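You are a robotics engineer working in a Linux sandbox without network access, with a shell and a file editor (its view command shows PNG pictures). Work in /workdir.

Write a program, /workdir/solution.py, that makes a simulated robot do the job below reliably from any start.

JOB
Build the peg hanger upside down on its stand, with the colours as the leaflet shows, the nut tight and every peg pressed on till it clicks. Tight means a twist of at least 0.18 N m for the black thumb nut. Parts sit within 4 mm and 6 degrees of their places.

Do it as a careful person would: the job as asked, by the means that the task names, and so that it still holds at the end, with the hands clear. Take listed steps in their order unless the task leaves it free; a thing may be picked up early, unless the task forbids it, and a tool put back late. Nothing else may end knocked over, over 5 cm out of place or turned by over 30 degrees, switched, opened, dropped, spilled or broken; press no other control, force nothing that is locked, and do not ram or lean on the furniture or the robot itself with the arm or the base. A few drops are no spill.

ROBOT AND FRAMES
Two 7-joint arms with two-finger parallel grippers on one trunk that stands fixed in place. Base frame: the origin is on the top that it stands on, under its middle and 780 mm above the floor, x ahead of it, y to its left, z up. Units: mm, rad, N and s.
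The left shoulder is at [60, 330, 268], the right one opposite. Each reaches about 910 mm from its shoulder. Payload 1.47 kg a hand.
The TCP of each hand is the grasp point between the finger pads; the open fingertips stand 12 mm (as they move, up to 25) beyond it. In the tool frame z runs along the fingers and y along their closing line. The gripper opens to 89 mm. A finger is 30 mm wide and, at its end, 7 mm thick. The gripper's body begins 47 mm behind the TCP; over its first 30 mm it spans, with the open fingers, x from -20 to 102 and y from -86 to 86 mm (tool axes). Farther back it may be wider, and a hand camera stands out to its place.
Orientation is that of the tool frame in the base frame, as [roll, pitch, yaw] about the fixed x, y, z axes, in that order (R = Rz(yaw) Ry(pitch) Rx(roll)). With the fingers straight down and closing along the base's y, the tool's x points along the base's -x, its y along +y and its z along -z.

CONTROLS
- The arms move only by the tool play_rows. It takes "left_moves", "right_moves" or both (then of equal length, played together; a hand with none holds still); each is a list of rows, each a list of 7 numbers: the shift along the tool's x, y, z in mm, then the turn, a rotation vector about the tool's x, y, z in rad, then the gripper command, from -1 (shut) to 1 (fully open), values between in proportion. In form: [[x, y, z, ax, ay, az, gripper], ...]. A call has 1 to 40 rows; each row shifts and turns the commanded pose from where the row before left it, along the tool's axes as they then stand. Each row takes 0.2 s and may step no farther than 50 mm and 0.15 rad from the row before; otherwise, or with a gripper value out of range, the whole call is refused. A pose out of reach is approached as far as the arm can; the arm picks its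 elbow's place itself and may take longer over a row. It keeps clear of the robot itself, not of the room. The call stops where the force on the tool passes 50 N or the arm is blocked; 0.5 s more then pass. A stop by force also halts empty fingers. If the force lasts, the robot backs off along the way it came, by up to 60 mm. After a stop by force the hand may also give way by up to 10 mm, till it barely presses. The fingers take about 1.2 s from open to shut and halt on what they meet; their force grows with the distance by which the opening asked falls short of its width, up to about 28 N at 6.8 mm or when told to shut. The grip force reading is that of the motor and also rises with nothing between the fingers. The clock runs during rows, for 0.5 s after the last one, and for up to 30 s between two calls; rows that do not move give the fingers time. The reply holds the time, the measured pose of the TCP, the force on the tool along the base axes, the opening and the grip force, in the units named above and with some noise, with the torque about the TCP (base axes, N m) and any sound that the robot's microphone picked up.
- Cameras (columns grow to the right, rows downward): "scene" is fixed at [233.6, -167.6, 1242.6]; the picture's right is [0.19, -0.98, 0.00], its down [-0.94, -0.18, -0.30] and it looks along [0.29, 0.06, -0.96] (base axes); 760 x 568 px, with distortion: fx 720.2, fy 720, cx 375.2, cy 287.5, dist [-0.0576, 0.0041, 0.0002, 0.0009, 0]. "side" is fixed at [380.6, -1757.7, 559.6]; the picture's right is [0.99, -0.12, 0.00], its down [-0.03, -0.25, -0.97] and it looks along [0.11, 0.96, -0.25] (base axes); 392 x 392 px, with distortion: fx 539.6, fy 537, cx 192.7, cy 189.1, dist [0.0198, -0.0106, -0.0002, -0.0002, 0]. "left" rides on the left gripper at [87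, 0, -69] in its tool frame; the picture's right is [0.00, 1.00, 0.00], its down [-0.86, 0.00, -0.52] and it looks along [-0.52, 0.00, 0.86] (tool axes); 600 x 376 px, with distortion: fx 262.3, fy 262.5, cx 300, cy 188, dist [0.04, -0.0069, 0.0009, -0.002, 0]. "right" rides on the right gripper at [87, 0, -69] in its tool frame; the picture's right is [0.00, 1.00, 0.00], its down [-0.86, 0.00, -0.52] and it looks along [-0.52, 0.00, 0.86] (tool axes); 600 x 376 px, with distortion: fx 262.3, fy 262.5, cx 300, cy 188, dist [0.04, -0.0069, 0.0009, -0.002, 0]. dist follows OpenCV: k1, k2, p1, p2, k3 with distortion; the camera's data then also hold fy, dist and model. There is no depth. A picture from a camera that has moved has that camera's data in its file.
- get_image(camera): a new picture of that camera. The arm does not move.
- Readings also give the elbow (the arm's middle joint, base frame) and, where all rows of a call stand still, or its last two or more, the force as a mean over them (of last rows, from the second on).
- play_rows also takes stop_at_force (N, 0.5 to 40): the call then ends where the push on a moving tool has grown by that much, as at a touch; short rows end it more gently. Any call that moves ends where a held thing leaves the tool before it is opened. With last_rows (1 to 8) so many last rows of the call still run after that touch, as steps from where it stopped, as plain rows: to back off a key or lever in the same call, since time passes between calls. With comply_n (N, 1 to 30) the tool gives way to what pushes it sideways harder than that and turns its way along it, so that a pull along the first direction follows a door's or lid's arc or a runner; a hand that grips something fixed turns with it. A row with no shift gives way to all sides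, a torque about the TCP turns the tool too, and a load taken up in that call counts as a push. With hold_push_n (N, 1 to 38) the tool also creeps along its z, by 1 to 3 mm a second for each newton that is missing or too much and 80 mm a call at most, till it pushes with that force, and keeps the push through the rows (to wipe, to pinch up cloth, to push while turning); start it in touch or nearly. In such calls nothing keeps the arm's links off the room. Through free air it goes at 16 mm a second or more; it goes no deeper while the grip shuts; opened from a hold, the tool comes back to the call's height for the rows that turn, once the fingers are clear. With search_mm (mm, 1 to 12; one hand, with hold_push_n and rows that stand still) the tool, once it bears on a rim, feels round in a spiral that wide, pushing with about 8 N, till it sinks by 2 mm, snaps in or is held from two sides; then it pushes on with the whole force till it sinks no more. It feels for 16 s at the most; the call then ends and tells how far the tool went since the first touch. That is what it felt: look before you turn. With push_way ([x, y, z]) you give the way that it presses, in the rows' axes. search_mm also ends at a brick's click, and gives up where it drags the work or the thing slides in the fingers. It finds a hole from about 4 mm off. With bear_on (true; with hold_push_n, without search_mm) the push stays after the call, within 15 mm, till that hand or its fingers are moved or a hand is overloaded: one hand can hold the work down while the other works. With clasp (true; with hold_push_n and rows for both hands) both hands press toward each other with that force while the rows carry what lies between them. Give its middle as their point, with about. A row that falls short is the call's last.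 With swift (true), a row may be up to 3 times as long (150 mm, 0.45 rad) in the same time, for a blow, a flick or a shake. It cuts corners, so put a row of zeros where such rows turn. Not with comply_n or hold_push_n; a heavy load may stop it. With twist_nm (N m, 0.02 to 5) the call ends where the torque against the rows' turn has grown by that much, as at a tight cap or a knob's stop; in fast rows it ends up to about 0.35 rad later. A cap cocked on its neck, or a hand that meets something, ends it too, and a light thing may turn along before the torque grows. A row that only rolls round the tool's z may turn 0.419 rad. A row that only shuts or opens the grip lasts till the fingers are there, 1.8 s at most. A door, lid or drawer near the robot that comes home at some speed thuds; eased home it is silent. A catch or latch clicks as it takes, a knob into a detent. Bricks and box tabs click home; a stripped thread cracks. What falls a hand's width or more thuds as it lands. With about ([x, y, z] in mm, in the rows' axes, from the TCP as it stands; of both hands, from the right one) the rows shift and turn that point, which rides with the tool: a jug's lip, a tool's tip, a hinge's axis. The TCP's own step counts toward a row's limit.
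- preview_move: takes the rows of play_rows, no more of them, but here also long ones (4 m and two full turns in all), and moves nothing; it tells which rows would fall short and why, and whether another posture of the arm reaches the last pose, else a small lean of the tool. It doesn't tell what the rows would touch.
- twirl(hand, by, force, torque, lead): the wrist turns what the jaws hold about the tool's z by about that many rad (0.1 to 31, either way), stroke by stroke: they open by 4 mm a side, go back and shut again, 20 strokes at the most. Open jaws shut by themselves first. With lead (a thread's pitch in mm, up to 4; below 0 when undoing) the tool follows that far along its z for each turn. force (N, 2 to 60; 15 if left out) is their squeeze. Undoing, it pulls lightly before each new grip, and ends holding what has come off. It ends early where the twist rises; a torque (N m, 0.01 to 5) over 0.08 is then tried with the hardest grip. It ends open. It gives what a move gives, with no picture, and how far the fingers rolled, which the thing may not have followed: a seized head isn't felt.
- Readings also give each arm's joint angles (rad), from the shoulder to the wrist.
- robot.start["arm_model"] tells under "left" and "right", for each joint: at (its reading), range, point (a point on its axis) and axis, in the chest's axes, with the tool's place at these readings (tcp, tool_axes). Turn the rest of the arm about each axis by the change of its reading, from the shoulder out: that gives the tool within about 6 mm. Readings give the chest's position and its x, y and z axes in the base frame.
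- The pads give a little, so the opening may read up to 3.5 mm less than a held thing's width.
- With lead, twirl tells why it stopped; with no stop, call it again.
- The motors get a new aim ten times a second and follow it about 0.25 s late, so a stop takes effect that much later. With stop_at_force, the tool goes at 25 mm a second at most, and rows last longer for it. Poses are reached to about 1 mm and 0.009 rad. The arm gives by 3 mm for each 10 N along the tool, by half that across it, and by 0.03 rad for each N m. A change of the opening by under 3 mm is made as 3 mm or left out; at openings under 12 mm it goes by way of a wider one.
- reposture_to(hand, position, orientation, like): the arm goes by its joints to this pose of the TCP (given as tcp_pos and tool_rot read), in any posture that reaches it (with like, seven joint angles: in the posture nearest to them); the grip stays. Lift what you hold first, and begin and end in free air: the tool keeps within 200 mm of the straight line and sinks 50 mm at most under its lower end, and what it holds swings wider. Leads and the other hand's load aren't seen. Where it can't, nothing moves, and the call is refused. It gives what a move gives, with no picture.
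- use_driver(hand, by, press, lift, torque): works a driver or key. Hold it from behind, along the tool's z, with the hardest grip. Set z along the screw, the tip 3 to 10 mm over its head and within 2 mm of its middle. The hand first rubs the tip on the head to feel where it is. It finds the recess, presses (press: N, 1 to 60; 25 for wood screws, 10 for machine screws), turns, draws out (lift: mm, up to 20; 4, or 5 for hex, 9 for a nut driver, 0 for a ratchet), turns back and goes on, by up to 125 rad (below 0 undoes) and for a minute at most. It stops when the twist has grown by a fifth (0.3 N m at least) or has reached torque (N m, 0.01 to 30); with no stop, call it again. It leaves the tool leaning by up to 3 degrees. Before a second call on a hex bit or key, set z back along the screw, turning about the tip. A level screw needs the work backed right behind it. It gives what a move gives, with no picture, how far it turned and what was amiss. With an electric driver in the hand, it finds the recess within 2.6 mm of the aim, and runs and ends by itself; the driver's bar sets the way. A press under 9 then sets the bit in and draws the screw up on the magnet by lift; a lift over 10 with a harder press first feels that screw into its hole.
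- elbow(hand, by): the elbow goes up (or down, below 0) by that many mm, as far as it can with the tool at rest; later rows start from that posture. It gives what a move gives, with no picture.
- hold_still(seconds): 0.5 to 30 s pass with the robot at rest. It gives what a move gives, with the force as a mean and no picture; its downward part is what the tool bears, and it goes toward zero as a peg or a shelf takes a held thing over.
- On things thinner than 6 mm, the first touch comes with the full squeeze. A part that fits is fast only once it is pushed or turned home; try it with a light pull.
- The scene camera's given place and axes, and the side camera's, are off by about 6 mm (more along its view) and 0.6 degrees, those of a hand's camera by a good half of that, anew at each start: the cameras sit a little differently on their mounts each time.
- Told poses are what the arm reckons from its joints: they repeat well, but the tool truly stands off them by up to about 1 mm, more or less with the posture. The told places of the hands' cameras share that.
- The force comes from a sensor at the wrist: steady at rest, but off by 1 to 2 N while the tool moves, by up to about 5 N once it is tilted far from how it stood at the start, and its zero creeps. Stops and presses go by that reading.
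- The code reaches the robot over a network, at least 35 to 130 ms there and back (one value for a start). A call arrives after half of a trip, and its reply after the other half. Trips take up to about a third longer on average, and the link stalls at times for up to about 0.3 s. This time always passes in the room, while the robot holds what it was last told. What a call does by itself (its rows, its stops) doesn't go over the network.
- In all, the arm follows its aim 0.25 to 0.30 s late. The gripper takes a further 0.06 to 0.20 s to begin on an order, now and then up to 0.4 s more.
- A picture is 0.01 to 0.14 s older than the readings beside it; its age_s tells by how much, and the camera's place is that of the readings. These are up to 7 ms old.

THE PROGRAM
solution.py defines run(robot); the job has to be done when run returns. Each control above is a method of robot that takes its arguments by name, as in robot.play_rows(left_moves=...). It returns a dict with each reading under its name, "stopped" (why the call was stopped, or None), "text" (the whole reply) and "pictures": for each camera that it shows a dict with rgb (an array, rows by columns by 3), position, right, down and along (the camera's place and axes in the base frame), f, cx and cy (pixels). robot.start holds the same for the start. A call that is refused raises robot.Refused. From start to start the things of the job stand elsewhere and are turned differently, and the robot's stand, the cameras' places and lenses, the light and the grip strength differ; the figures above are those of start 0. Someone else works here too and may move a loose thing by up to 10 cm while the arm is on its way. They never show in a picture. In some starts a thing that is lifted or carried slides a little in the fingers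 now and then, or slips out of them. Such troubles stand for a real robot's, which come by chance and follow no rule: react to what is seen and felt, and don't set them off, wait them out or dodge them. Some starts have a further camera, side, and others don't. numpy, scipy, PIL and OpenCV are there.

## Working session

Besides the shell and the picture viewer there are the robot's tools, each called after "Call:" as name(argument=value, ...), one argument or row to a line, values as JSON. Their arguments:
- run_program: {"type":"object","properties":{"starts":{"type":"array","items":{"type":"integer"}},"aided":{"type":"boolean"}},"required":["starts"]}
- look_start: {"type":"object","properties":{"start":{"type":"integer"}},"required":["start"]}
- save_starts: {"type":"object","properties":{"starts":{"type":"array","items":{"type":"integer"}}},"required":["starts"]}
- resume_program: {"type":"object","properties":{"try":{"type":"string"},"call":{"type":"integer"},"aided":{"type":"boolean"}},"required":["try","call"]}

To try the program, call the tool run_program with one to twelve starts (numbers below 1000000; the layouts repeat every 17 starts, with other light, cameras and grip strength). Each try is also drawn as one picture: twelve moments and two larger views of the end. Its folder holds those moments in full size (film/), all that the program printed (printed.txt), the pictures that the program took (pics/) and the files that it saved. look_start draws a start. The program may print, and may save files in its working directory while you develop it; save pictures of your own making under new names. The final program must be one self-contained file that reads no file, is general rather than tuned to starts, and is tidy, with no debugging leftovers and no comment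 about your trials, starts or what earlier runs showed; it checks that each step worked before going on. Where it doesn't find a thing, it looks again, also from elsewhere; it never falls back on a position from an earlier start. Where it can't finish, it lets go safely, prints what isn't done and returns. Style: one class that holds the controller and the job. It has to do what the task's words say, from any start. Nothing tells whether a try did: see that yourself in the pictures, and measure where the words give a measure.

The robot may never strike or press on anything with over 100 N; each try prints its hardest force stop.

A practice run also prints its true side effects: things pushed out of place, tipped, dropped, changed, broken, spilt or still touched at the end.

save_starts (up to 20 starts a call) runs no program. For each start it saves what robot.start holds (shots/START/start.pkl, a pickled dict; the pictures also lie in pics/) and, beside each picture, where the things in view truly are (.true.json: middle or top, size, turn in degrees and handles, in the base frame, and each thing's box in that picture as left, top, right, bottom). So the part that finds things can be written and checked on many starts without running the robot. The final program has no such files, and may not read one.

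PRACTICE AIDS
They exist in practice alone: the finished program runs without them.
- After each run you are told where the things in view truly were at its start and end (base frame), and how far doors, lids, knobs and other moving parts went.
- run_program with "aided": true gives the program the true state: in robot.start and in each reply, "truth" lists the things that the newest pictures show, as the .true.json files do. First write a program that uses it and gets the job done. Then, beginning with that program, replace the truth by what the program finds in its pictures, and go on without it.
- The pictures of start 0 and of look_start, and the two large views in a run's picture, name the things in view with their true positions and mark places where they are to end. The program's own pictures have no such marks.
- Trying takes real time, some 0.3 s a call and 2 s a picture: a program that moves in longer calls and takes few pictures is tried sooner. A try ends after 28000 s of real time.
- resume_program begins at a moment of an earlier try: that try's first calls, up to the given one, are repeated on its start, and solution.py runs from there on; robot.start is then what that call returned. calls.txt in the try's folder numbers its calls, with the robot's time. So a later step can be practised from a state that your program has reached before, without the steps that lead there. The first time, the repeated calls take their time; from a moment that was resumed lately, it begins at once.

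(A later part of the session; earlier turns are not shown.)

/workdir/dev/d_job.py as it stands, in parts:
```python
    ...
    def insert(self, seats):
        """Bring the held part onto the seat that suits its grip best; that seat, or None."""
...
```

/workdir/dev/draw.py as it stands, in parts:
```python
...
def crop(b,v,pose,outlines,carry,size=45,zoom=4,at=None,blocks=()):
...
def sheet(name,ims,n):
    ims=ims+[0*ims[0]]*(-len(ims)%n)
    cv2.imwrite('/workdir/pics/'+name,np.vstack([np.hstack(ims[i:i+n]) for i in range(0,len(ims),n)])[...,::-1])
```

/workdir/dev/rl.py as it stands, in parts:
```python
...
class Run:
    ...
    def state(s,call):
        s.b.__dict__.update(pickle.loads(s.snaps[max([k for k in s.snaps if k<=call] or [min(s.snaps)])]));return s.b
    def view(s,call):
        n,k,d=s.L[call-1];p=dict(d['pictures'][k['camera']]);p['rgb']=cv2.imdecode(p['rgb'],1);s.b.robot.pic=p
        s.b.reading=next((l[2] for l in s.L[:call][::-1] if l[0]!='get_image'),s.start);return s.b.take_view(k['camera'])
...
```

```bash
cd /workdir/dev; cat c_move.py; cat d_job.py
```

```text
    # Moving

    def call(self, control, **arguments):
        self.reading = getattr(self.robot, control)(**arguments)
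        self.heard += ''.join(line for line in self.reading['text'].splitlines() if line.startswith('heard'))

    def play(self, poses, step=45.0, **options):
        """Move through the poses; False if the hand was stopped or fell short."""
        rows = rows_through([self.aim, *poses, poses[-1]], self.opening, step)
        for first in range(0, len(rows), 40):
            self.call('play_rows', right_moves=rows[first:first + 40], **options)
            if self.reading['stopped'] or 'out of reach' in self.reading['text']:
                break
        miss = apart(self.tool, poses[-1]) + 100 * norm(turn_of(inverse(self.tool) @ poses[-1]))
        arrived = miss < 6 and not self.reading['stopped']
        self.aim = poses[-1] if arrived else self.tool
        return arrived

    def creep(self, goal, step=5.0, force=6.0):
        """Go slowly from where the hand truly is to the goal; False if it touches something on the way."""
        self.aim = self.tool
        return self.play([goal], step, stop_at_force=force)

    def set_opening(self, opening):
        self.opening = min(opening, FULL_OPENING)
        self.call('play_rows', right_moves=rows_through([self.aim, self.aim], self.opening))

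    def wrist_of(self, tool):
        """The wrist's place, counted from the shoulder."""
        along = tool[:3, 2]
        behind = tool[:3, 3] - WRIST_BEHIND * along - self.shoulder
        return behind - WRIST_ASIDE * unit(behind - (behind @ along) * along)

    def bearing(self, tool):
        return heading(tool[:3, 3] - self.shoulder)

    def wrist_turn(self, tool):
        """Roughly the angle of the last joint."""
        return wrap(self.bearing(tool) - yaw_and_lean(tool)[0])

    def raised(self, tool, height):
        """The tool at that height, or as near to it as the arm reaches."""
        wrist = self.wrist_of(tool)
        headroom = np.sqrt(max((ARM_SPAN - 12) ** 2 - wrist[:2] @ wrist[:2], 0)) - wrist[2]
        return shifted(tool, max(min(height - tool[2, 3], headroom), 0) * Z)

    def room_at(self, tool, obstacles):
        """The distance of the hand, with what it holds, from the obstacles."""
        load = list(carry(self.held.grip, PARTS[self.held.name].blocks)) if self.held else []
        opening = self.width if self.held else max(self.width, self.opening)
        return gap(carry(tool, HAND + finger_blocks(opening) + load), obstacles)

    def level_line(self, goal):
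        """Poses from here to the goal that turn the wrist the way its range allows."""
        (yaw, lean), (_, last_lean) = yaw_and_lean(self.aim), yaw_and_lean(goal)
        joint = self.reading['right_joint angles'][6]
        turn = joint + wrap(self.wrist_turn(self.aim) - joint)
        swing = self.bearing(goal) - self.bearing(self.aim) + turn - self.wrist_turn(goal)
        count = int(max(apart(self.aim, goal) / 40, np.hypot(swing, norm(last_lean - lean)) / 0.13)) + 2
        return [shifted(pointing_down(yaw + share * swing, lean + share * (last_lean - lean)),
                        (1 - share) * self.aim[:3, 3] + share * goal[:3, 3]) for share in np.linspace(0, 1, count)]

    def travel(self, goal):
        """Go up, across at the lowest clear height, and down to the goal; False if that fails."""
        obstacles, loaded = self.obstacles(), bool(self.held)
        for _ in range(3):
            routes = [SimpleNamespace(cost=height / 100, poses=[self.raised(pose, height) for pose in self.level_line(goal)])
                      for height in (150, 185, 220, 255, 290, 340)]
            route, _ = cheapest(routes, lambda route: max(22 - min(self.room_at(pose, obstacles) for pose in route.poses), 0))
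            if self.play(route.poses[:1] + route.poses) and (apart(self.aim, goal) < 0.1 or self.play([goal], 30)):
                return True
            if loaded and not self.still_holding():
                break
        return False

    def can_reach(self, poses):
        """Ask the robot whether it gets through the poses, coming from above."""
        line = [self.raised(pose, 185) for pose in self.level_line(poses[0])]
        rows = rows_through([self.aim, *line[:-1:4], line[-1], *poses], self.opening, 1000, 1.0)
        return 'fall short' not in self.robot.preview_move(right_moves=rows)['text']

    def still_holding(self):
        if self.held and abs(self.width - self.held.width) > 4:
            print(f'The {self.held.name} part slipped out of the fingers.')
            self.held = None
        return bool(self.held)

    def park_left_hand(self):
        """The left hand is not needed; it waits high up beside its shoulder."""
        start, rest = self.pose_of('left'), self.shoulder * (1, -1, 1) + (300, 230, 150)
        if start[1, 3] < rest[1] - 60:
            risen = shifted(start, max(rest[2] - start[2, 3], 0) * Z)
            poses = [start, risen, shifted(risen, (rest - start[:3, 3]) * (1, 1, 0))]
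            self.call('play_rows', left_moves=rows_through(poses, self.reading['left_grip_width'], 35)[:40])

    def view_from(self, x, y, height, yaw, pitch):
        """Take a view with the camera at that place over the board, or higher where there is no room."""
        tool = pointing_down(yaw * DEGREE, pitch * DEGREE * Y)
        tool = self.board @ shifted(tool, (x, y, height) - carry(tool, self.camera_in_tool[:3, 3]))
        self.opening = FULL_OPENING
        while self.room_at(tool, self.obstacles()) < 15:
            tool = shifted(tool, 15 * Z)
        self.travel(tool)
        return self.take_view()

    # Planning

    def obstacles(self, but=None):
        return self.fixed_blocks() + self.blocks_of(part for part in self.loose if part is not but)

    def strain(self, tool, fingers, obstacles):
        """How awkward a pose is for the room, the reach and the wrist; infinite where it cannot be taken."""
        span, turn = norm(self.wrist_of(tool)), abs(self.wrist_turn(tool))
        hand = carry(tool, HAND + fingers)
        if span > ARM_SPAN - 5 or turn > 2.9 or gap(hand, carry(self.board, GROUND)) < 0.7:
            return np.inf
        way_in = [carry(backed(tool, HOVER, rise), HAND + fingers) for rise in (0, 50)]
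        room = gap(np.concatenate([hand, *way_in]), obstacles)
        return np.inf if room < 2 else 30 * (
            ramp(room, 14, 2) + ramp(span, ARM_SPAN - 45, ARM_SPAN) + ramp(span, 230, 130) + ramp(turn, 2.2, 2.9))

    def grasps(self, part):
        """The ways to grip a part, with the lowest corner of the pads just over its underside."""
        model, axes = PARTS[part.name], part.pose[:3, :3]
        upright = np.argmax(abs(axes[2]))
        down = -axes[:, upright] * np.sign(axes[2, upright])
        for (point, line, width, cost), side, pitch in itertools.product(model.handles, (1, -1), PITCHES):
            middle, across = carry(part.pose, point), side * axes @ line
            along = unit(across[2] * across - Z)
            attitude = np.eye(4)
            attitude[:3, :3] = np.transpose([np.cross(across, along), across, along]) @ frame(turn=pitch * Y)[:3, :3]
            slant, _, steepness = down @ attitude[:3, :3]
            if abs(across[2]) > 0.45 or steepness < 0.5:
                continue
            depth = ((carry(part.pose, model.blocks[0]) - middle) @ down).max() - 2
            aside = 13 * np.clip(3 * slant, -1, 1) * (depth < 20)
            cost += 30 * abs(slant) + 20 * abs(across[2]) + 8 * (pitch < 0)
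            if part.name == 'arm':
                cost += 15 * (attitude[:3, 0] @ axes[:, 0] > 0)
            for play, lift, extra in FINGER_SETTINGS:
                beyond = min((depth - lift - 15 * abs(slant) + aside * slant) / steepness, 11)
                if beyond > -3:
                    tool = shifted(attitude, middle - carry(attitude, (aside, 0, fingertip(width) - beyond)))
                    yield SimpleNamespace(cost=cost + extra, grip=inverse(tool) @ part.pose, width=width,
                                          opening=width + play)

    def grasp_strain(self, part, grasp, obstacles):
        tool = part.pose @ inverse(grasp.grip)
        repeats = sum(apart(tool, failed) + 80 * norm(turn_of(inverse(tool) @ failed)) < 25
                      for failed in self.failed_grasps)
        return 25 * repeats + self.strain(tool, finger_blocks(grasp.opening, fingertip(grasp.width)), obstacles)

    def place_of(self, seat):
        return (seat.on.pose if seat.on else self.hub) @ seat.offset

    def best_seat(self, grasp, seats, obstacles):
        """The seat that suits this grip best, and its cost."""
        fingers = finger_blocks(grasp.width + 12, fingertip(grasp.width))

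        def tool_at(seat):
            return shifted(self.place_of(seat), 1.5 * Z) @ inverse(grasp.grip)

        return cheapest(seats, lambda seat: self.strain(tool_at(seat), fingers, obstacles))

    def plan(self, part, seats=()):
        """The best grasp that the arm can reach and that, if seats are given, fits one of them."""
        obstacles = self.obstacles(but=part)

        def reach_cost(grasp):
            tool = part.pose @ inverse(grasp.grip)
            return 0 if self.can_reach([backed(tool, HOVER), tool]) else np.inf

        return cheapest(list(self.grasps(part)), lambda grasp: self.grasp_strain(part, grasp, obstacles),
                        lambda grasp: self.best_seat(grasp, seats, obstacles)[1] if seats else 0, reach_cost)[0]

    def spare_seats(self, name):
        """Places on the board with room round them, clear of the hanger."""
        blocks, obstacles, spots = PARTS[name].blocks, self.obstacles(), []
        for x, y, yaw in itertools.product(range(-320, 321, 32), range(-150, 61, 30), (0, QUARTER)):
            place = frame((x, y, 0), yaw * Z)
            corners = carry(place, blocks[0])
            if (norm(corners[:, :2], axis=1).min() > 170 and abs(corners[:, 0]).max() < BOARD_X[1] - 15
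                    and corners[:, 1].min() > BOARD_Y[0] + 15):
                place = self.board @ place
                room = gap(carry(place, blocks), obstacles)
                spots.append((100 - 2 * room + apart(place, self.tool) / 20, room, place))
        turns = [spin(k * np.pi) for k in range(2)] if name == 'arm' else [spin(k * QUARTER / 2) for k in range(8)]
        return [SimpleNamespace(cost=cost, on=SimpleNamespace(pose=place), offset=turn)
                for cost, room, place in spots if room > 12 for turn in turns]

    # Handling parts

    def hunt(self, name, near):
        """Look for parts of that name from one place after another, beginning near the given pose."""
        here, views = carry(inverse(self.board), near[:3, 3])[:2], []
        for place in sorted(HIGH_VIEWS + SEARCH_VIEWS, key=lambda place: norm(here - place[:2])):
            views.append(self.view_from(*place))
            self.find(name, views[-4:])
            if self.missing(name) <= 0:
                return

    def missing(self, name):
        return self.needed[name] - sum(part.name == name for part in self.loose + self.built)

    def pick(self, part, seats=()):
        """Look at the part from close by, grip it and lift it; False if it has moved or the grip failed."""
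        grasp = self.plan(part, seats) or (seats and self.plan(part))
        if not grasp:
            raise RuntimeError(f'the hand finds no way to grip the {part.name} part')
        tool = part.pose @ inverse(grasp.grip)
        self.opening = grasp.opening
        if not self.travel(backed(tool, HOVER)):
            self.failed_grasps.append(tool)
            return False
        view, obstacles = self.take_view(), self.obstacles(but=part)
        seen = self.examine(part.name, part.pose, [view], obstacles)
        if seen is None:
            self.loose.remove(part)
            self.find(part.name, [view], part.pose)
            return False
        moved, part.pose = self.misfit(part.name, part.pose, seen.pose), seen.pose
        if moved > 6 or self.grasp_strain(part, grasp, obstacles) == np.inf:
            return False
        tool = part.pose @ inverse(grasp.grip)
        if self.creep(backed(tool, HOVER - 10)) and self.creep(backed(tool, 18)) and self.creep(tool, 3):
            self.set_opening(0)
            if abs(self.width - grasp.width) < 4:
                error = inverse(self.tool) @ tool
                part.grip, part.width = frame(error[:3, 3] * (1, 0, 1), turn_of(error) * Y) @ grasp.grip, self.width
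                self.loose.remove(part)
                self.held = part
                self.play([backed(tool, 0, 12)], 4)
                self.play([backed(tool, HOVER - 12, 12)], 15)
                return self.still_holding()
            self.set_opening(grasp.opening)
        self.failed_grasps.append(tool)
        self.play([backed(tool, HOVER)], 15)
        view = self.take_view()
        for name in PARTS:
            self.find(name, [view], part.pose)
        return False

    def fetch(self, name, seats=()):
        """Get a part of that name into the hand."""
        for _ in range(8):
            if self.missing(name) > 0:
                self.hunt(name, self.tool)
            parts = [part for part in self.loose if part.name == name]
            if not parts:
                raise RuntimeError(f'no {name} part is to be seen')
            if self.pick(max(parts, key=lambda part: apart(part.pose, frame(self.shoulder))), seats):
                return
        raise RuntimeError(f'the {name} part could not be picked up')

    def lower(self, place, entry):
        """Bring the held part down on a place; how high over it the part comes to bear.

        Each of the short legs before the entry makes up for the error that the last one left.
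        """
        goal = place @ inverse(self.held.grip)
        if all(self.creep(backed(goal, 0, entry + rise), step, force)
               for rise, step, force in ((14, 5, 5), (8, 3, 4), (4.5, 2, 4), (1.5, 1.5, 4))):
            self.creep(backed(goal, 0, -6), 1.0, 3)
        return self.tool[2, 3] - goal[2, 3]

    def release(self):
        """Let the held part go and draw back to where the camera sees it."""
        part, self.held = self.held, None
        part.pose = self.tool @ part.grip
        self.set_opening(part.width + 12)
        self.aim = self.tool
        self.play([backed(self.aim, 0, 20)], 5)
        self.play([backed(self.aim, HOVER - 10)], 20)
        return part

    def put_aside(self):
        """Set the held part down upright where there is room to grip it anew."""
        part = self.held
        seat, _ = self.best_seat(part, self.spare_seats(part.name), self.obstacles())
        if seat is None:
            raise RuntimeError(f'there is no room to set the {part.name} part down')
        if self.travel(backed(self.place_of(seat) @ inverse(part.grip), 0, HOVER)):
            self.measure_grip(self.take_view())
            self.lower(self.place_of(seat), 0)
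        if self.still_holding():
            self.loose.append(self.release())

    def insert(self, seats):
        """Bring the held part onto the seat that suits its grip best; that seat, or None."""
        part, entry, seats = self.held, PARTS[self.held.name].entry, list(seats)
        for nudge in NUDGES:
            seat, _ = self.best_seat(part, seats, self.obstacles())
            if seat is None:
                break
            lookout = backed(self.place_of(seat) @ inverse(part.grip), 60, entry + 10)
            if not (self.play([lookout], 20) if apart(self.aim, lookout) < 110 and nudge.any() else self.travel(lookout)):
                seats.remove(seat)
            elif self.still_holding():
                view = self.take_view()
                self.measure_grip(view)
                self.measure_seat(seat, view)
                self.heard = ''
                height = self.lower(self.place_of(seat) @ frame(nudge), entry)
                if self.still_holding() and height < 2.8:
                    return seat
                self.play([backed(self.aim, 0, max(entry + 10 - height, 5))], 4)
            if not self.still_holding():
                break
        return None

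    def press(self):
        """Push down harder and harder till the peg clicks, giving way to the sideways load."""
        start, unloaded, pushed = self.tool, self.force, np.zeros(3)
        load = np.zeros(3)
        while 'snap' not in self.heard and load[2] < PRESS_LIMIT and start[2, 3] - self.tool[2, 3] < 6:
            shift = np.append(load[:2] / 2, -3.5)
            self.push(shift)
            pushed += shift
            load = self.force - unloaded
        self.push(-pushed)
        self.aim = self.tool
        return 'snap' in self.heard

    def push(self, shift):
        rows = rows_through([self.aim] + [shifted(self.aim, shift)] * 3, self.opening, 6)
        self.call('play_rows', right_moves=rows)

    def mount(self, name, seats):
        """Fetch a part, put it on one of the seats and see that it sits there; the part as built."""
        for _ in range(6):
            self.fetch(name, seats)
            seat = self.insert(seats)
            if seat is None:
                if self.held:
                    self.put_aside()
                continue
            clicked = name not in PEG_COLOURS or self.press()
            part = self.release()
            part.seat = seat
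            if clicked and self.sits(part, [self.take_view()]):
                self.built.append(part)
                return part
            self.loose.append(part)
        raise RuntimeError(f'the {name} part does not go onto its seat')

    # The job

    def survey(self):
        """Find the stand, the leaflet and the parts; the peg colours from the middle outward."""
        for camera in ('scene', 'right', 'scene'):
            for guess in self.guess_stands([self.take_view(camera)])[:2]:
                self.stand = self.hub = guess
                self.wood, self.mount_error = {}, np.eye(4)
                views = [self.view_from(*place) for place in HIGH_VIEWS + HUB_VIEWS]
                colours = self.calibrate(views) and self.find_leaflet(views) and self.read_leaflet(views)
                if colours:
                    self.needed.update(zip(colours, (1, 4, 4)))
                    for name in PARTS:
                        self.find(name, views)
                    return colours
        raise RuntimeError('the stand and the leaflet are not to be seen')

    def clear_round_stand(self):
        """Move the parts aside that the hand could not reach well once the arms are on."""
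        arms = [SimpleNamespace(name='arm', pose=self.hub @ offset) for offset in ARM_SEATS]

        def hemmed_in(part):
            obstacles = self.obstacles(but=part) + self.blocks_of(arms)
            return apart(part.pose, self.board) < 260 and cheapest(
                list(self.grasps(part)), lambda grasp: self.grasp_strain(part, grasp, obstacles))[1] > 45

        for _ in range(12):
            for name in PARTS:
                if self.missing(name) > 0:
                    self.hunt(name, self.board @ frame(BOARD_X[0] * X))
            part = next((part for part in self.loose if part.name not in PEG_COLOURS and hemmed_in(part)), None)
            if part is None:
                break
            if self.pick(part):
                self.put_aside()

    def tighten(self, nut):
        """Run the nut down the thread, gripping it anew about its measured axis each time."""
        for _ in range(9):
            tool = shifted(pointing_down(self.bearing(nut.pose)), nut.pose[:3, 3] + (fingertip(28) + 4) * Z)
            self.opening = 42
            if not (self.travel(backed(tool, HOVER)) and self.measure_nut(nut)):
                continue
            tool[:3, 3] = nut.pose[:3, 3] + (fingertip(28) + 4) * Z
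            if self.creep(backed(tool, 25)) and self.creep(backed(tool, 10), 3) and self.creep(tool, 2):
                self.call('twirl', hand='right', by=13, lead=THREAD_PITCH, torque=NUT_TORQUE)
                self.aim, self.opening = self.tool, self.width
                sunk = min(self.reading['fingers rolled'] * THREAD_PITCH / (2 * np.pi), nut.pose[2, 3] - self.hub[2, 3] - NUT_HEIGHT)
                nut.pose = shifted(nut.pose, -sunk * Z)
                tight = 'torque asked for' in self.reading['text']
                self.play([backed(self.aim, HOVER)], 15)
                if tight and self.measure_nut(nut) and nut.pose[2, 3] - self.hub[2, 3] < NUT_HEIGHT + 2:
                    return
        raise RuntimeError('the nut does not come tight')

    def build(self):
        def seats(on, offset, turns, cost=0):
            return [SimpleNamespace(on=on, offset=offset @ spin(turn), cost=cost) for turn in turns]

        def peg_seats(on, offset):
            return seats(on, offset, (0, np.pi)) + seats(on, offset, QUARTER / 2 * np.array([1, 2, 3, 5, 6, 7]), 50)

        self.park_left_hand()
        middle, inner, outer = self.survey()
        self.clear_round_stand()
        arms = [self.mount('arm', seats(None, offset, (0,))) for offset in ARM_SEATS]
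        any_turn = np.arange(0, 360, 15) * DEGREE
        self.mount('disc', seats(None, frame(DISC_HEIGHT * Z), any_turn))
        nut = self.mount('nut', seats(None, frame(THREAD_START * Z), any_turn))
        self.tighten(nut)
        nut.pose = shifted(self.stand, (*(nut.pose - self.stand)[:2, 3], self.hub[2, 3] - self.stand[2, 3] + NUT_HEIGHT))
        self.mount(middle, peg_seats(nut, frame((STEM_HEIGHT - NUT_HEIGHT) * Z)))
        for colour, x in zip((inner, outer), ARM_STUDS):
            free = [seat for arm in arms for seat in peg_seats(arm, frame((x, 0, PARTS['arm'].height)))]
            while free:
                taken = self.mount(colour, free).seat.on
                free = [seat for seat in free if seat.on is not taken]

    def run(self):
        try:
            self.build()
            print('The peg hanger is built.')
        except (RuntimeError, self.robot.Refused) as trouble:
            print(f'Not done: {trouble}.')
        self.view_from(*HIGH_VIEWS[0])


def run(robot):
    PegHangerBuilder(robot).run()
```

```bash
cd /workdir/dev; cat z_debug.py mk.py p_nut.py rl.py tr.sh build.sh draw.py; ls /workdir /workdir/*/ | head -80
```

```text
# ---- development only ----
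import pickle, time, traceback, os
np.set_printoptions(precision=2, suppress=True, linewidth=200)
class _Robot:
    def __init__(s, robot):
        s.r=robot; s.start=robot.start; s.Refused=robot.Refused; s.n=0; s.pics=0; s.log=[]; s.truth=robot.start.get('truth',[])
    def __getattr__(s, name):
        def f(**k):
            r=getattr(s.r,name)(**k); s.n+=name!='preview_move'; s.pics+=name=='get_image'
            if r.get('truth'): s.truth=r['truth']
            d={a:b for a,b in r.items() if a!='pictures'}
            if name=='get_image': d['pictures']={c:{**p,'rgb':cv2.imencode('.png',np.asarray(p['rgb'],np.uint8))[1]} for c,p in r['pictures'].items()}
            s.log.append((name,k,d))
            if name=='preview_move':
                if 'short' in r['text']: _out('  preview:',r['text'][28:150])
            elif name!='get_image':
                ex=' | '.join(l for l in r['text'].split('\n') if not l.startswith(('time','left_','right_','chest','right joints','left joints')))
                ex=ex.replace("the force on the tool changed by as much as was asked; the commanded pose now lies on the row's line, as far along as the tool got",'touch')
                _out('  #%d %s t%.0f'%(s.n,name[:5],r['time']),r['right_tcp_pos'],'F',r['right_ft_force'],'w',r['right_grip_width'],'j7 %.2f'%r['right_joint angles'][6],ex)
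            return r
        return f
_depth=[0]; _file=open('trace.txt','w'); _state={}
def _out(*a): print(' '*_depth[0]+' '.join(str(x) for x in a),file=_file,flush=True)
def _f(x):
    if isinstance(x,np.ndarray) and x.shape==(4,4):
        if x[2,2]<-0.3:
            y,l=yaw_and_lean(x); return 'T(%.1f %.1f %.1f y%.1f p%.0f r%.0f)'%(*x[:3,3],y/DEGREE,l[1]/DEGREE,l[0]/DEGREE)
        return 'P(%.1f %.1f %.1f y%.1f t%.1f)'%(*x[:3,3],heading(x[:,0])/DEGREE,np.arccos(min(x[2,2],1))/DEGREE)
    if isinstance(x,SimpleNamespace):
        if hasattr(x,'name'): return x.name+_f(x.pose)+('s%.2f'%x.score if hasattr(x,'score') else '')
        if hasattr(x,'opening'): return 'grasp(c%.0f o%.0f %s)'%(x.cost,x.opening,_f(inverse(x.grip)))
        if hasattr(x,'offset'): return 'seat'+_f(_state['b'].place_of(x))
        if hasattr(x,'support'): return 'fit(%s %.2f n%d)'%(_f(x.pose),x.support,x.count)
        return '.'
    if isinstance(x,(list,tuple)): return '[%d]'%len(x) if len(x)>3 else '['+' '.join(_f(y) for y in x)+']'
    if isinstance(x,float): return '%.2f'%x
    return str(x) if not isinstance(x,np.ndarray) else '~'
def _true(name,pose):
    c=carry(pose,[0,0,10 if name=='arm' else PARTS[name].height/2]); tt=[t for t in _state['b'].robot.truth if name+' ' in t['name']+' ']
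    if not tt: return ''
    t=min(tt,key=lambda t:norm(t['centre']-c)); return 'TRUE %s y%s t%s d%s'%(t['centre'],t['yaw'],t['tilt'],(t['centre']-c).round(1))
def _wrap(name,extra=None,enter=False):
    g=getattr(PegHangerBuilder,name,None)
    if g is None: return
    def f(s,*a,**k):
        t0=time.process_time()
        if enter: _out('>',name,*[_f(x) for x in a],'call',s.robot.n); _depth[0]+=1
        if name in('mount','tighten'): _snap(s)
        _state['fits']=[]
        try: r=g(s,*a,**k)
        finally: _depth[0]-=enter
        _out('<' if enter else '=',name,*([] if enter else [_f(x) for x in a[:1]]),'->',_f(r),extra(s,a,r) if extra else '','pic',s.robot.pics,'%.1fs'%(time.process_time()-t0))
        return r
    setattr(PegHangerBuilder,name,f)
_snaps={}
def _snap(s): _snaps[s.robot.n]=pickle.dumps({k:v for k,v in s.__dict__.items() if k!='robot'})
_align=PegHangerBuilder.align
def _al(s,*a,**k):
    r=_align(s,*a,**k); _state.setdefault('fits',[]).append(r); return r
PegHangerBuilder.align=_al
_fits=lambda s,a,r:' '.join(_f(x) for x in _state['fits'][-3:])
for _n in ('mount','fetch','pick','insert','put_aside','hunt','tighten','survey','clear_round_stand','press','true_up','check','drag'): _wrap(_n,enter=True)
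for _n in ('plan','lower','travel','calibrate','find_leaflet','read_leaflet','release'): _wrap(_n)
_wrap('find',lambda s,a,r:' '.join(_f(p)+' '+_true(p.name,p.pose) for p in s.loose if p.name==a[0]))
_wrap('measure_grip',lambda s,a,r:_fits(s,a,r)+' now '+_f(s.tool@s.held.grip)+_true(s.held.name,s.tool@s.held.grip) if s.held else '')
_wrap('measure_hub',_fits);_wrap('measure_built',lambda s,a,r:_fits(s,a,r)+_true(a[0].name,a[0].pose));_wrap('sits')
def run(robot):
    r=_Robot(robot); b=_state['b']=PegHangerBuilder(r)
    try: b.run()
    except Exception: print(traceback.format_exc()[-700:])
    finally:
        print('calls',r.n,'pics',r.pics,'time',b.reading['time'],'cpu %.0f'%time.process_time())
        pickle.dump((r.start,r.log,_snaps),open('log.pkl','wb'))
"""mk.py RUN CALL [probe.py]: a dev build that resumes from the snapshot of RUN at CALL"""
import sys,glob,pickle,base64,subprocess
subprocess.run(['/workdir/dev/build.sh'])
s,L,snaps=pickle.load(open(glob.glob('/workdir/runs/%s*'%sys.argv[1])[0]+'/log.pkl','rb'))
print('snapshots',sorted(snaps));c=int(sys.argv[2]);c=max(k for k in snaps if k<=c)
src=open('/workdir/solution.py').read()
body=open(sys.argv[3]).read() if len(sys.argv)>3 else 'def probe(b): b.run()\n'
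src=src.replace('    try: b.run()\n','    try: _restore(b); probe(b)\n').replace('b=_state[\'b\']=PegHangerBuilder(r)','b=_state[\'b\']=PegHangerBuilder.__new__(PegHangerBuilder); b.robot=r; r.n=%d'%int(sys.argv[2]))
src+='''
def _restore(b):
    import base64
    b.__dict__.update(pickle.loads(base64.b64decode(%r)))
    b.reading={**b.reading,**{k:v for k,v in b.robot.start.items() if k!='pictures'}}; b.aim=b.tool
'''%base64.b64encode(pickle.dumps({k:({a:x for a,x in v.items() if a not in('pictures','truth')} if k=='reading' else v) for k,v in pickle.loads(snaps[c]).items()})).decode()+body
open('/workdir/solution.py','w').write(src)
def probe(b):
    nut=b.built[5];arms=b.built[:4]
    for a in arms: a.pose=b.hub@spin(4*DEGREE)@inverse(b.hub)@a.pose
    def look():
        v=b.take_view()
        for a in arms: b.measure_built(a,v)
        return [round(float(wrap(heading(a.pose[:,0])/DEGREE+.3,90)),1) for a in arms],[t['yaw'] for t in b.robot.truth if 'nut' in t['name'] or 'hub' in t['name']]
    tool=shifted(pointing_down(b.bearing(b.hub)),nut.pose[:3,3]+(4+25)*Z)
    b.opening=42;b.travel(backed(tool,60));print(look());b.creep(backed(tool,10));b.creep(tool,2);b.set_opening(0);print(b.reading['right_wrist_torque'],b.force)
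    for sign,n in ((1,24),(-1,7)):
        for i in range(n):
            b.call('play_rows',right_moves=[[0,0,0,0,0,sign*0.012,-1]]+[[0,0,0,0,0,0,-1]]*2)
            tz=b.reading['right_wrist_torque'][2]
            print(sign,'%.1f'%(yaw_and_lean(b.tool)[0]/DEGREE),tz,b.force,look() if i%2==0 or tz>.3 else '',b.heard)
            if tz*sign>0.3: break
    b.aim=b.tool;b.set_opening(42);b.play([backed(b.aim,55)],15);print(look())
import pickle,glob,sys,numpy as np,cv2
np.set_printoptions(precision=2,suppress=True,linewidth=170)
def load(run):
    d=glob.glob('/workdir/runs/%s*'%run)[0];s,L,snaps=pickle.load(open(d+'/log.pkl','rb'));return s,[l for l in L if l[0]!='preview_move'],snaps
exec("".join(open("/workdir/dev/"+f).read() for f in ("a_head.py","b_see.py","c_move.py","d_job.py")))
from draw import crop,sheet
class Replay:
    def __init__(s,start): s.start=start
    def get_image(s,camera): return {'pictures':{camera:s.pic}}
    def preview_move(s,**k): return {'text':''}
class Run:
    def __init__(s,run):
        s.start,s.L,s.snaps=load(run);s.b=PegHangerBuilder(Replay(s.start))
        s.pics=[i for i,l in enumerate(s.L,1) if l[0]=='get_image']
    def state(s,call):
        s.b.__dict__.update(pickle.loads(s.snaps[max([k for k in s.snaps if k<=call] or [min(s.snaps)])]));return s.b
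    def view(s,call):
        n,k,d=s.L[call-1];p=dict(d['pictures'][k['camera']]);p['rgb']=cv2.imdecode(p['rgb'],1);s.b.robot.pic=p
        s.b.reading=next((l[2] for l in s.L[:call][::-1] if l[0]!='get_image'),s.start);return s.b.take_view(k['camera'])
    def truth(s,call,name): return [t for t in s.L[call-1][2].get('truth',[]) if name in t['name']]
#!/bin/bash
# tr.sh RUN PATTERN [width]
grep -E "$2" /workdir/runs/$1*/trace.txt | sed 's/^ *//; s/ pic [0-9]* [0-9.]*s$//' | cut -c1-${3:-170}
#!/bin/bash
cd /workdir/dev; cat a_head.py b_see.py c_move.py d_job.py > ../solution.py
[ "$1" = final ] || cat z_debug.py >> ../solution.py
python -m py_compile ../solution.py && wc -l ../solution.py
import cv2,numpy as np
def crop(b,v,pose,outlines,carry,size=45,zoom=4,at=None,blocks=()):
    c=b.project(v,carry(pose,[at if at is not None else np.vstack([s for s,_ in outlines]).mean(0)]))[0]
    M=np.float32([[zoom,0,(size-c[0])*zoom],[0,zoom,(size-c[1])*zoom]])
    im=cv2.warpAffine(np.uint8(np.clip(255*(v.rgb/255)**0.75,0,255)),M,(2*size*zoom,)*2,flags=cv2.INTER_CUBIC)
    for s,_ in outlines:
        l=b.outline(v,pose,s,blocks)
        if l:
            for p in l[1]: cv2.circle(im,tuple(int(round(x)) for x in M@[*p,1]),1,(255,0,255),-1)
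    return im
def sheet(name,ims,n):
    ims=ims+[0*ims[0]]*(-len(ims)%n)
    cv2.imwrite('/workdir/pics/'+name,np.vstack([np.hstack(ims[i:i+n]) for i in range(0,len(ims),n)])[...,::-1])
/workdir:
__pycache__
dev
pics
runs
shots
solution.py
start0

/workdir/__pycache__/:
solution.cpython-313.pyc

/workdir/dev/:
a_head.py
a_head_v1.py
b_see.py
b_see_v1.py
ba.py
base.py
build.sh
c_move.py
cal_all.py
cams4.pkl
colours.pkl
core.py
crops.py
d_job.py
data.py
draw.py
fix.pkl
inhand.py
inpeg.py
kin.py
leaf.py
mk.py
mounts.pkl
o1.txt
o2.txt
off.py
p.sh
p_hub.py
p_nut.py
plan_test.py
rl.py
t1.py
t2.py
t3.py
tr.sh
util.py
v1.py
z_debug.py

/workdir/pics/:
a1.png
a2.png
a3.png
a4.png
a5.png
b1.png
b2.png
c1.png
c2.png
c2_a.png
c2_b.png
c2_c.png
c2_d.png
c2_e.png
c2_f.png
c2_g.png
c2_h.png
c2_i.png
c2_j.png
c2_k.png
c2_l.png
c3.png
c3_a.png
c3_b.png
c3_c.png
c3_d.png
c3_e.png
```

Call:
resume_program(
  try="013_start8",
  call=184,
  aided=true,
)

```text
start 8: the program ran to its end; ended at 504 s after 29 calls; force stops 0; side effects: none; picture: runs/016_start8/film.png
truly, at the start (base frame, mm): grey hanger arm middle [242.0, -230.0, 19.0], turned -146.0 degrees; grey hanger arm middle [331.0, -377.0, 19.0], turned 123.0 degrees; grey hanger arm middle [411.0, -144.0, 19.0], turned -26.0 degrees; grey hanger arm middle [362.0, -255.0, 19.0], turned 45.0 degrees; green clamp disc middle [433.0, -328.0, 13.0], turned -90.0 degrees; black thumb nut middle [490.0, -210.0, 16.0], turned -79.0 degrees; yellow swivel peg middle [689.0, 32.0, 39.0], turned 45.0 degrees; yellow swivel peg middle [732.0, 74.0, 39.0], turned 45.0 degrees; yellow swivel peg middle [774.0, 117.0, 39.0], turned 45.0 degrees; yellow swivel peg middle [640.0, 82.0, 39.0], turned 45.0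 degrees; blue swivel peg middle [682.0, 124.0, 39.0], turned 45.0 degrees; blue swivel peg middle [725.0, 166.0, 39.0], turned 44.0 degrees; blue swivel peg middle [590.0, 132.0, 39.0], turned 45.0 degrees; blue swivel peg middle [633.0, 174.0, 39.0], turned 45.0 degrees; red swivel peg middle [676.0, 216.0, 39.0], turned 45.0 degrees; spray nozzle middle [404.0, 641.0, 199.0], turned to 90.0 degrees (shut 0.0, open 90.0)
truly, at the end (base frame, mm): grey hanger arm middle [570.0, -33.0, 99.0], turned 5.0 degrees; grey hanger arm middle [495.0, -117.0, 99.0], turned -86.0 degrees; grey hanger arm middle [486.0, 42.0, 99.0], turned 93.0 degrees; grey hanger arm middle [410.0, -43.0, 99.0], turned -176.0 degrees; green clamp disc middle [490.0, -38.0, 105.0], turned -27.0 degrees; black thumb nut middle [490.0, -38.0, 115.0], turned -31.0 degrees; yellow swivel peg middle [689.0, 32.0, 39.0], turned 45.0 degrees; yellow swivel peg middle [732.0, 74.0, 39.0], turned 45.0 degrees; yellow swivel peg middle [774.0, 117.0, 39.0], turned 45.0 degrees; yellow swivel peg middle [640.0, 82.0, 39.0], turned 45.0 degrees; blue swivel peg middle [682.0, 124.0, 39.0], turned 45.0 degrees; blue swivel peg middle [725.0, 166.0, 39.0], turned 44.0 degrees; blue swivel peg middle [590.0, 132.0, 39.0], turned 45.0 degrees; blue swivel peg middle [633.0, 174.0, 39.0], turned 45.0 degrees; red swivel peg middle [676.0, 216.0, 39.0], turned 45.0 degrees; green hanger hub middle [490.0, -38.0, 73.0], turned 46.0 degrees
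truly, parts that move: spray nozzle turns from 0 (shut) to 90 (open) degrees: 90 at the start, 90 to 90 on the way, 90 at the end
([4.1, 4.6, 4.5, 5.2], [-30.0, 46.0])
[-0.04, -0.02, -0.01] [-0.8  1.5  0.5]
1 33.7 0.01 [ 0.8  2.4 -0.2] ([3.0, 4.6, 3.3, 4.0], [-31.0, 45.0]) 
1 33.2 0.01 [ 0.1  1.1 -0.1]  
1 32.5 0.03 [1.4 2.  0. ] ([1.7, 4.6, 2.2, 2.6], [-32.0, 44.0]) 
1 31.7 0.07 [-0.6  1.   0.5]  
1 31.3 0.3 [-2.1  2.3  0.4] ([0.4, 4.6, 1.0, 1.5], [-34.0, 43.0]) 
1 30.8 0.32 [-0.7  1.7  0. ] ([0.3, 4.6, 0.9, 1.3], [-34.0, 43.0]) 
-1 31.0 0.11 [-0.8  0.9  0.3] ([0.4, 4.6, 1.0, 1.4], [-34.0, 43.0]) 
-1 31.5 -0.01 [-0.5  0.9 -0.1]  
-1 32.2 -0.02 [-0.6  0.7 -0.1] ([1.4, 4.6, 2.0, 2.4], [-33.0, 44.0]) 
-1 32.7 -0.01 [-0.7  1.   0.3]  
-1 33.5 -0.04 [-1.1  2.5 -0.1] ([2.6, 4.6, 3.2, 3.5], [-32.0, 45.0]) 
-1 34.2 -0.04 [-1.1  1.6 -0.3]  
-1 34.7 -0.04 [-1.5  1.1  0.1] ([3.8, 4.6, 4.2, 4.6], [-31.0, 46.0]) 
([3.8, 4.6, 4.3, 4.8], [-31.0, 46.0])
calls 207 pics 10 time 504.4 cpu 2
```

```bash
cd /workdir/dev; awk '/> mount nut/,/> tighten/' ../runs/013*/trace.txt | grep -v '#' | sed 's/^ *//' | cut -c1-230; ./tr.sh 013 'find yellow' 700; ./tr.sh 013 'heard' 260 | head
```

```text
> mount nut [24] call 128
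> fetch nut [24] call 128
> pick nutP(489.0 -210.2 9.2 y44.7 t0.0)s0.97 [24] call 128
= plan nutP(489.0 -210.2 9.2 y44.7 t0.0)s0.97 -> grasp(c14 o42 T(1.2 1.2 31.0 y45.0 p28 r-0))  pic 27 0.4s
= travel T(488.9 -239.1 97.6 y89.7 p28 r-0) -> True  pic 27 0.0s
< pick -> True  pic 28 0.5s
< fetch -> None  pic 28 0.5s
> insert [24] call 137
= travel T(507.7 -57.1 227.6 y135.6 p28 r-0) -> True  pic 28 0.0s
= measure_grip . -> True fit(T(502.9 -51.4 214.8 y135.1 p28 r0) 0.41 n23) fit(T(502.9 -51.6 213.4 y135.1 p28 r0) 0.54 n31) now P(508.8 -57.4 194.6 y90.2 t0.4)TRUE [508.0, -57.0, 203.0] y-33.0 t0 d[-0.8  0.4  1.9] pic 29 0.0s
= measure_hub [.] -> False fit(P(489.4 -38.6 89.7 y90.6 t0.0) 0.77 n10) fit(P(489.6 -38.5 89.7 y90.6 t0.0) 0.92 n12) pic 29 0.0s
= lower P(488.7 -38.5 117.7 y90.6 t0.0) -> 3.52  pic 29 0.0s
= travel T(512.0 -51.5 229.1 y150.6 p28 r-0) -> True  pic 29 0.0s
= measure_grip . -> True fit(T(505.2 -48.6 216.1 y150.6 p28 r-0) 0.61 n35) fit(T(506.3 -49.2 213.1 y150.6 p26 r-0) 0.60 n35) now P(513.0 -52.9 195.9 y105.5 t0.2)TRUE [512.0, -52.0, 204.0] y-18.0 t0 d[-1.   0.9  1.6] pic 30 0.0s
= measure_hub [.] -> False fit(P(489.3 -38.6 89.7 y90.6 t0.0) 0.80 n8) fit(P(489.3 -38.6 89.7 y90.6 t0.0) 0.80 n8) pic 30 0.0s
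= lower P(488.7 -38.5 117.7 y105.6 t0.0) -> -2.49  pic 30 0.0s
< insert -> seatP(488.7 -38.5 117.7 y105.6 t0.0)  pic 30 0.2s
= release -> nutP(489.8 -38.5 115.2 y105.7 t0.1)s0.97  pic 30 0.0s
= measure_built nutP(489.4 -38.6 118.1 y105.6 t0.0)s0.97 -> True fit(P(489.4 -38.6 118.1 y105.6 t0.0) 0.97 n38)TRUE [490.0, -38.0, 123.0] y-16.0 t0 d[ 0.6  0.6 -1.6] pic 31 0.0s
= measure_built nutP(489.4 -38.6 117.7 y105.6 t0.0)s0.97 -> True fit(P(489.4 -38.6 117.7 y105.6 t0.0) 0.97 n38)TRUE [490.0, -38.0, 123.0] y-16.0 t0 d[ 0.6  0.6 -1.2] pic 31 0.0s
= sits nutP(489.4 -38.6 117.7 y105.6 t0.0)s0.97 -> True  pic 31 0.0s
< mount -> nutP(489.4 -38.6 117.7 y105.6 t0.0)s0.97  pic 31 0.7s
> tighten nutP(489.4 -38.6 117.7 y105.6 t0.0)s0.97 call 156
= find yellow -> None yellowP(688.3 31.7 9.2 y41.3 t0.0)s1.02 TRUE [689.0, 32.0, 39.0] y45.0 t0 d[ 0.7  0.3 -0.2] yellowP(773.6 116.0 9.0 y43.8 t0.0)s0.94 TRUE [774.0, 117.0, 39.0] y45.0 t0 d[ 0.4  1.  -0. ] yellowP(639.1 81.4 9.0 y44.7 t0.0)s0.93 TRUE [640.0, 82.0, 39.0] y45.0 t0 d[0.9 0.6 0. ] yellowP(730.8 73.9 9.1 y44.2 t0.0)s0.92 TRUE [732.0, 74.0, 39.0] y45.0 t0 d[ 1.2  0.1 -0.1] yellowP(843.6 160.3 0.2 y42.9 t0.0)s0.82 TRUE [774.0, 117.0, 39.0] y45.0 t0 d[-69.6 -43.3   8.8] yellowP(828.9 150.9 0.2 y41.4 t0.0)s0.80 TRUE [774.0, 117.0, 39.0] y45.0 t0 d[-54.9 -33.9   8.8]
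#198 play_ t511 [483.8, -44.4, 179.2] F [-2.4, -1.1, 24.4] w 12.1 j7 -1.44 heard: snap
```

```bash
cd /workdir/dev; cat > /tmp/v.py <<'E'
import sys; sys.path.insert(0,'/workdir/dev')
from rl import *
R=Run('013'); print(R.pics)
ims=[]
for c in R.pics[26:31]:
    b=R.state(c); v=R.view(c)
    ims.append(crop(b,v,b.hub,[],carry,size=55,zoom=4,at=(0,0,30)))
    
v=R.view(R.pics[28]); ims.append(cv2.resize(np.uint8(v.rgb[:376,112:488]),(440,440)))
sheet('c4_a.png',ims,3)
E
python /tmp/v.py
```

```text
[1, 3, 5, 7, 9, 11, 13, 16, 19, 22, 25, 28, 31, 39, 48, 51, 59, 68, 71, 79, 88, 91, 99, 108, 111, 119, 128, 131, 139, 147, 156, 158, 165, 172, 178, 181, 189, 203, 205]
```

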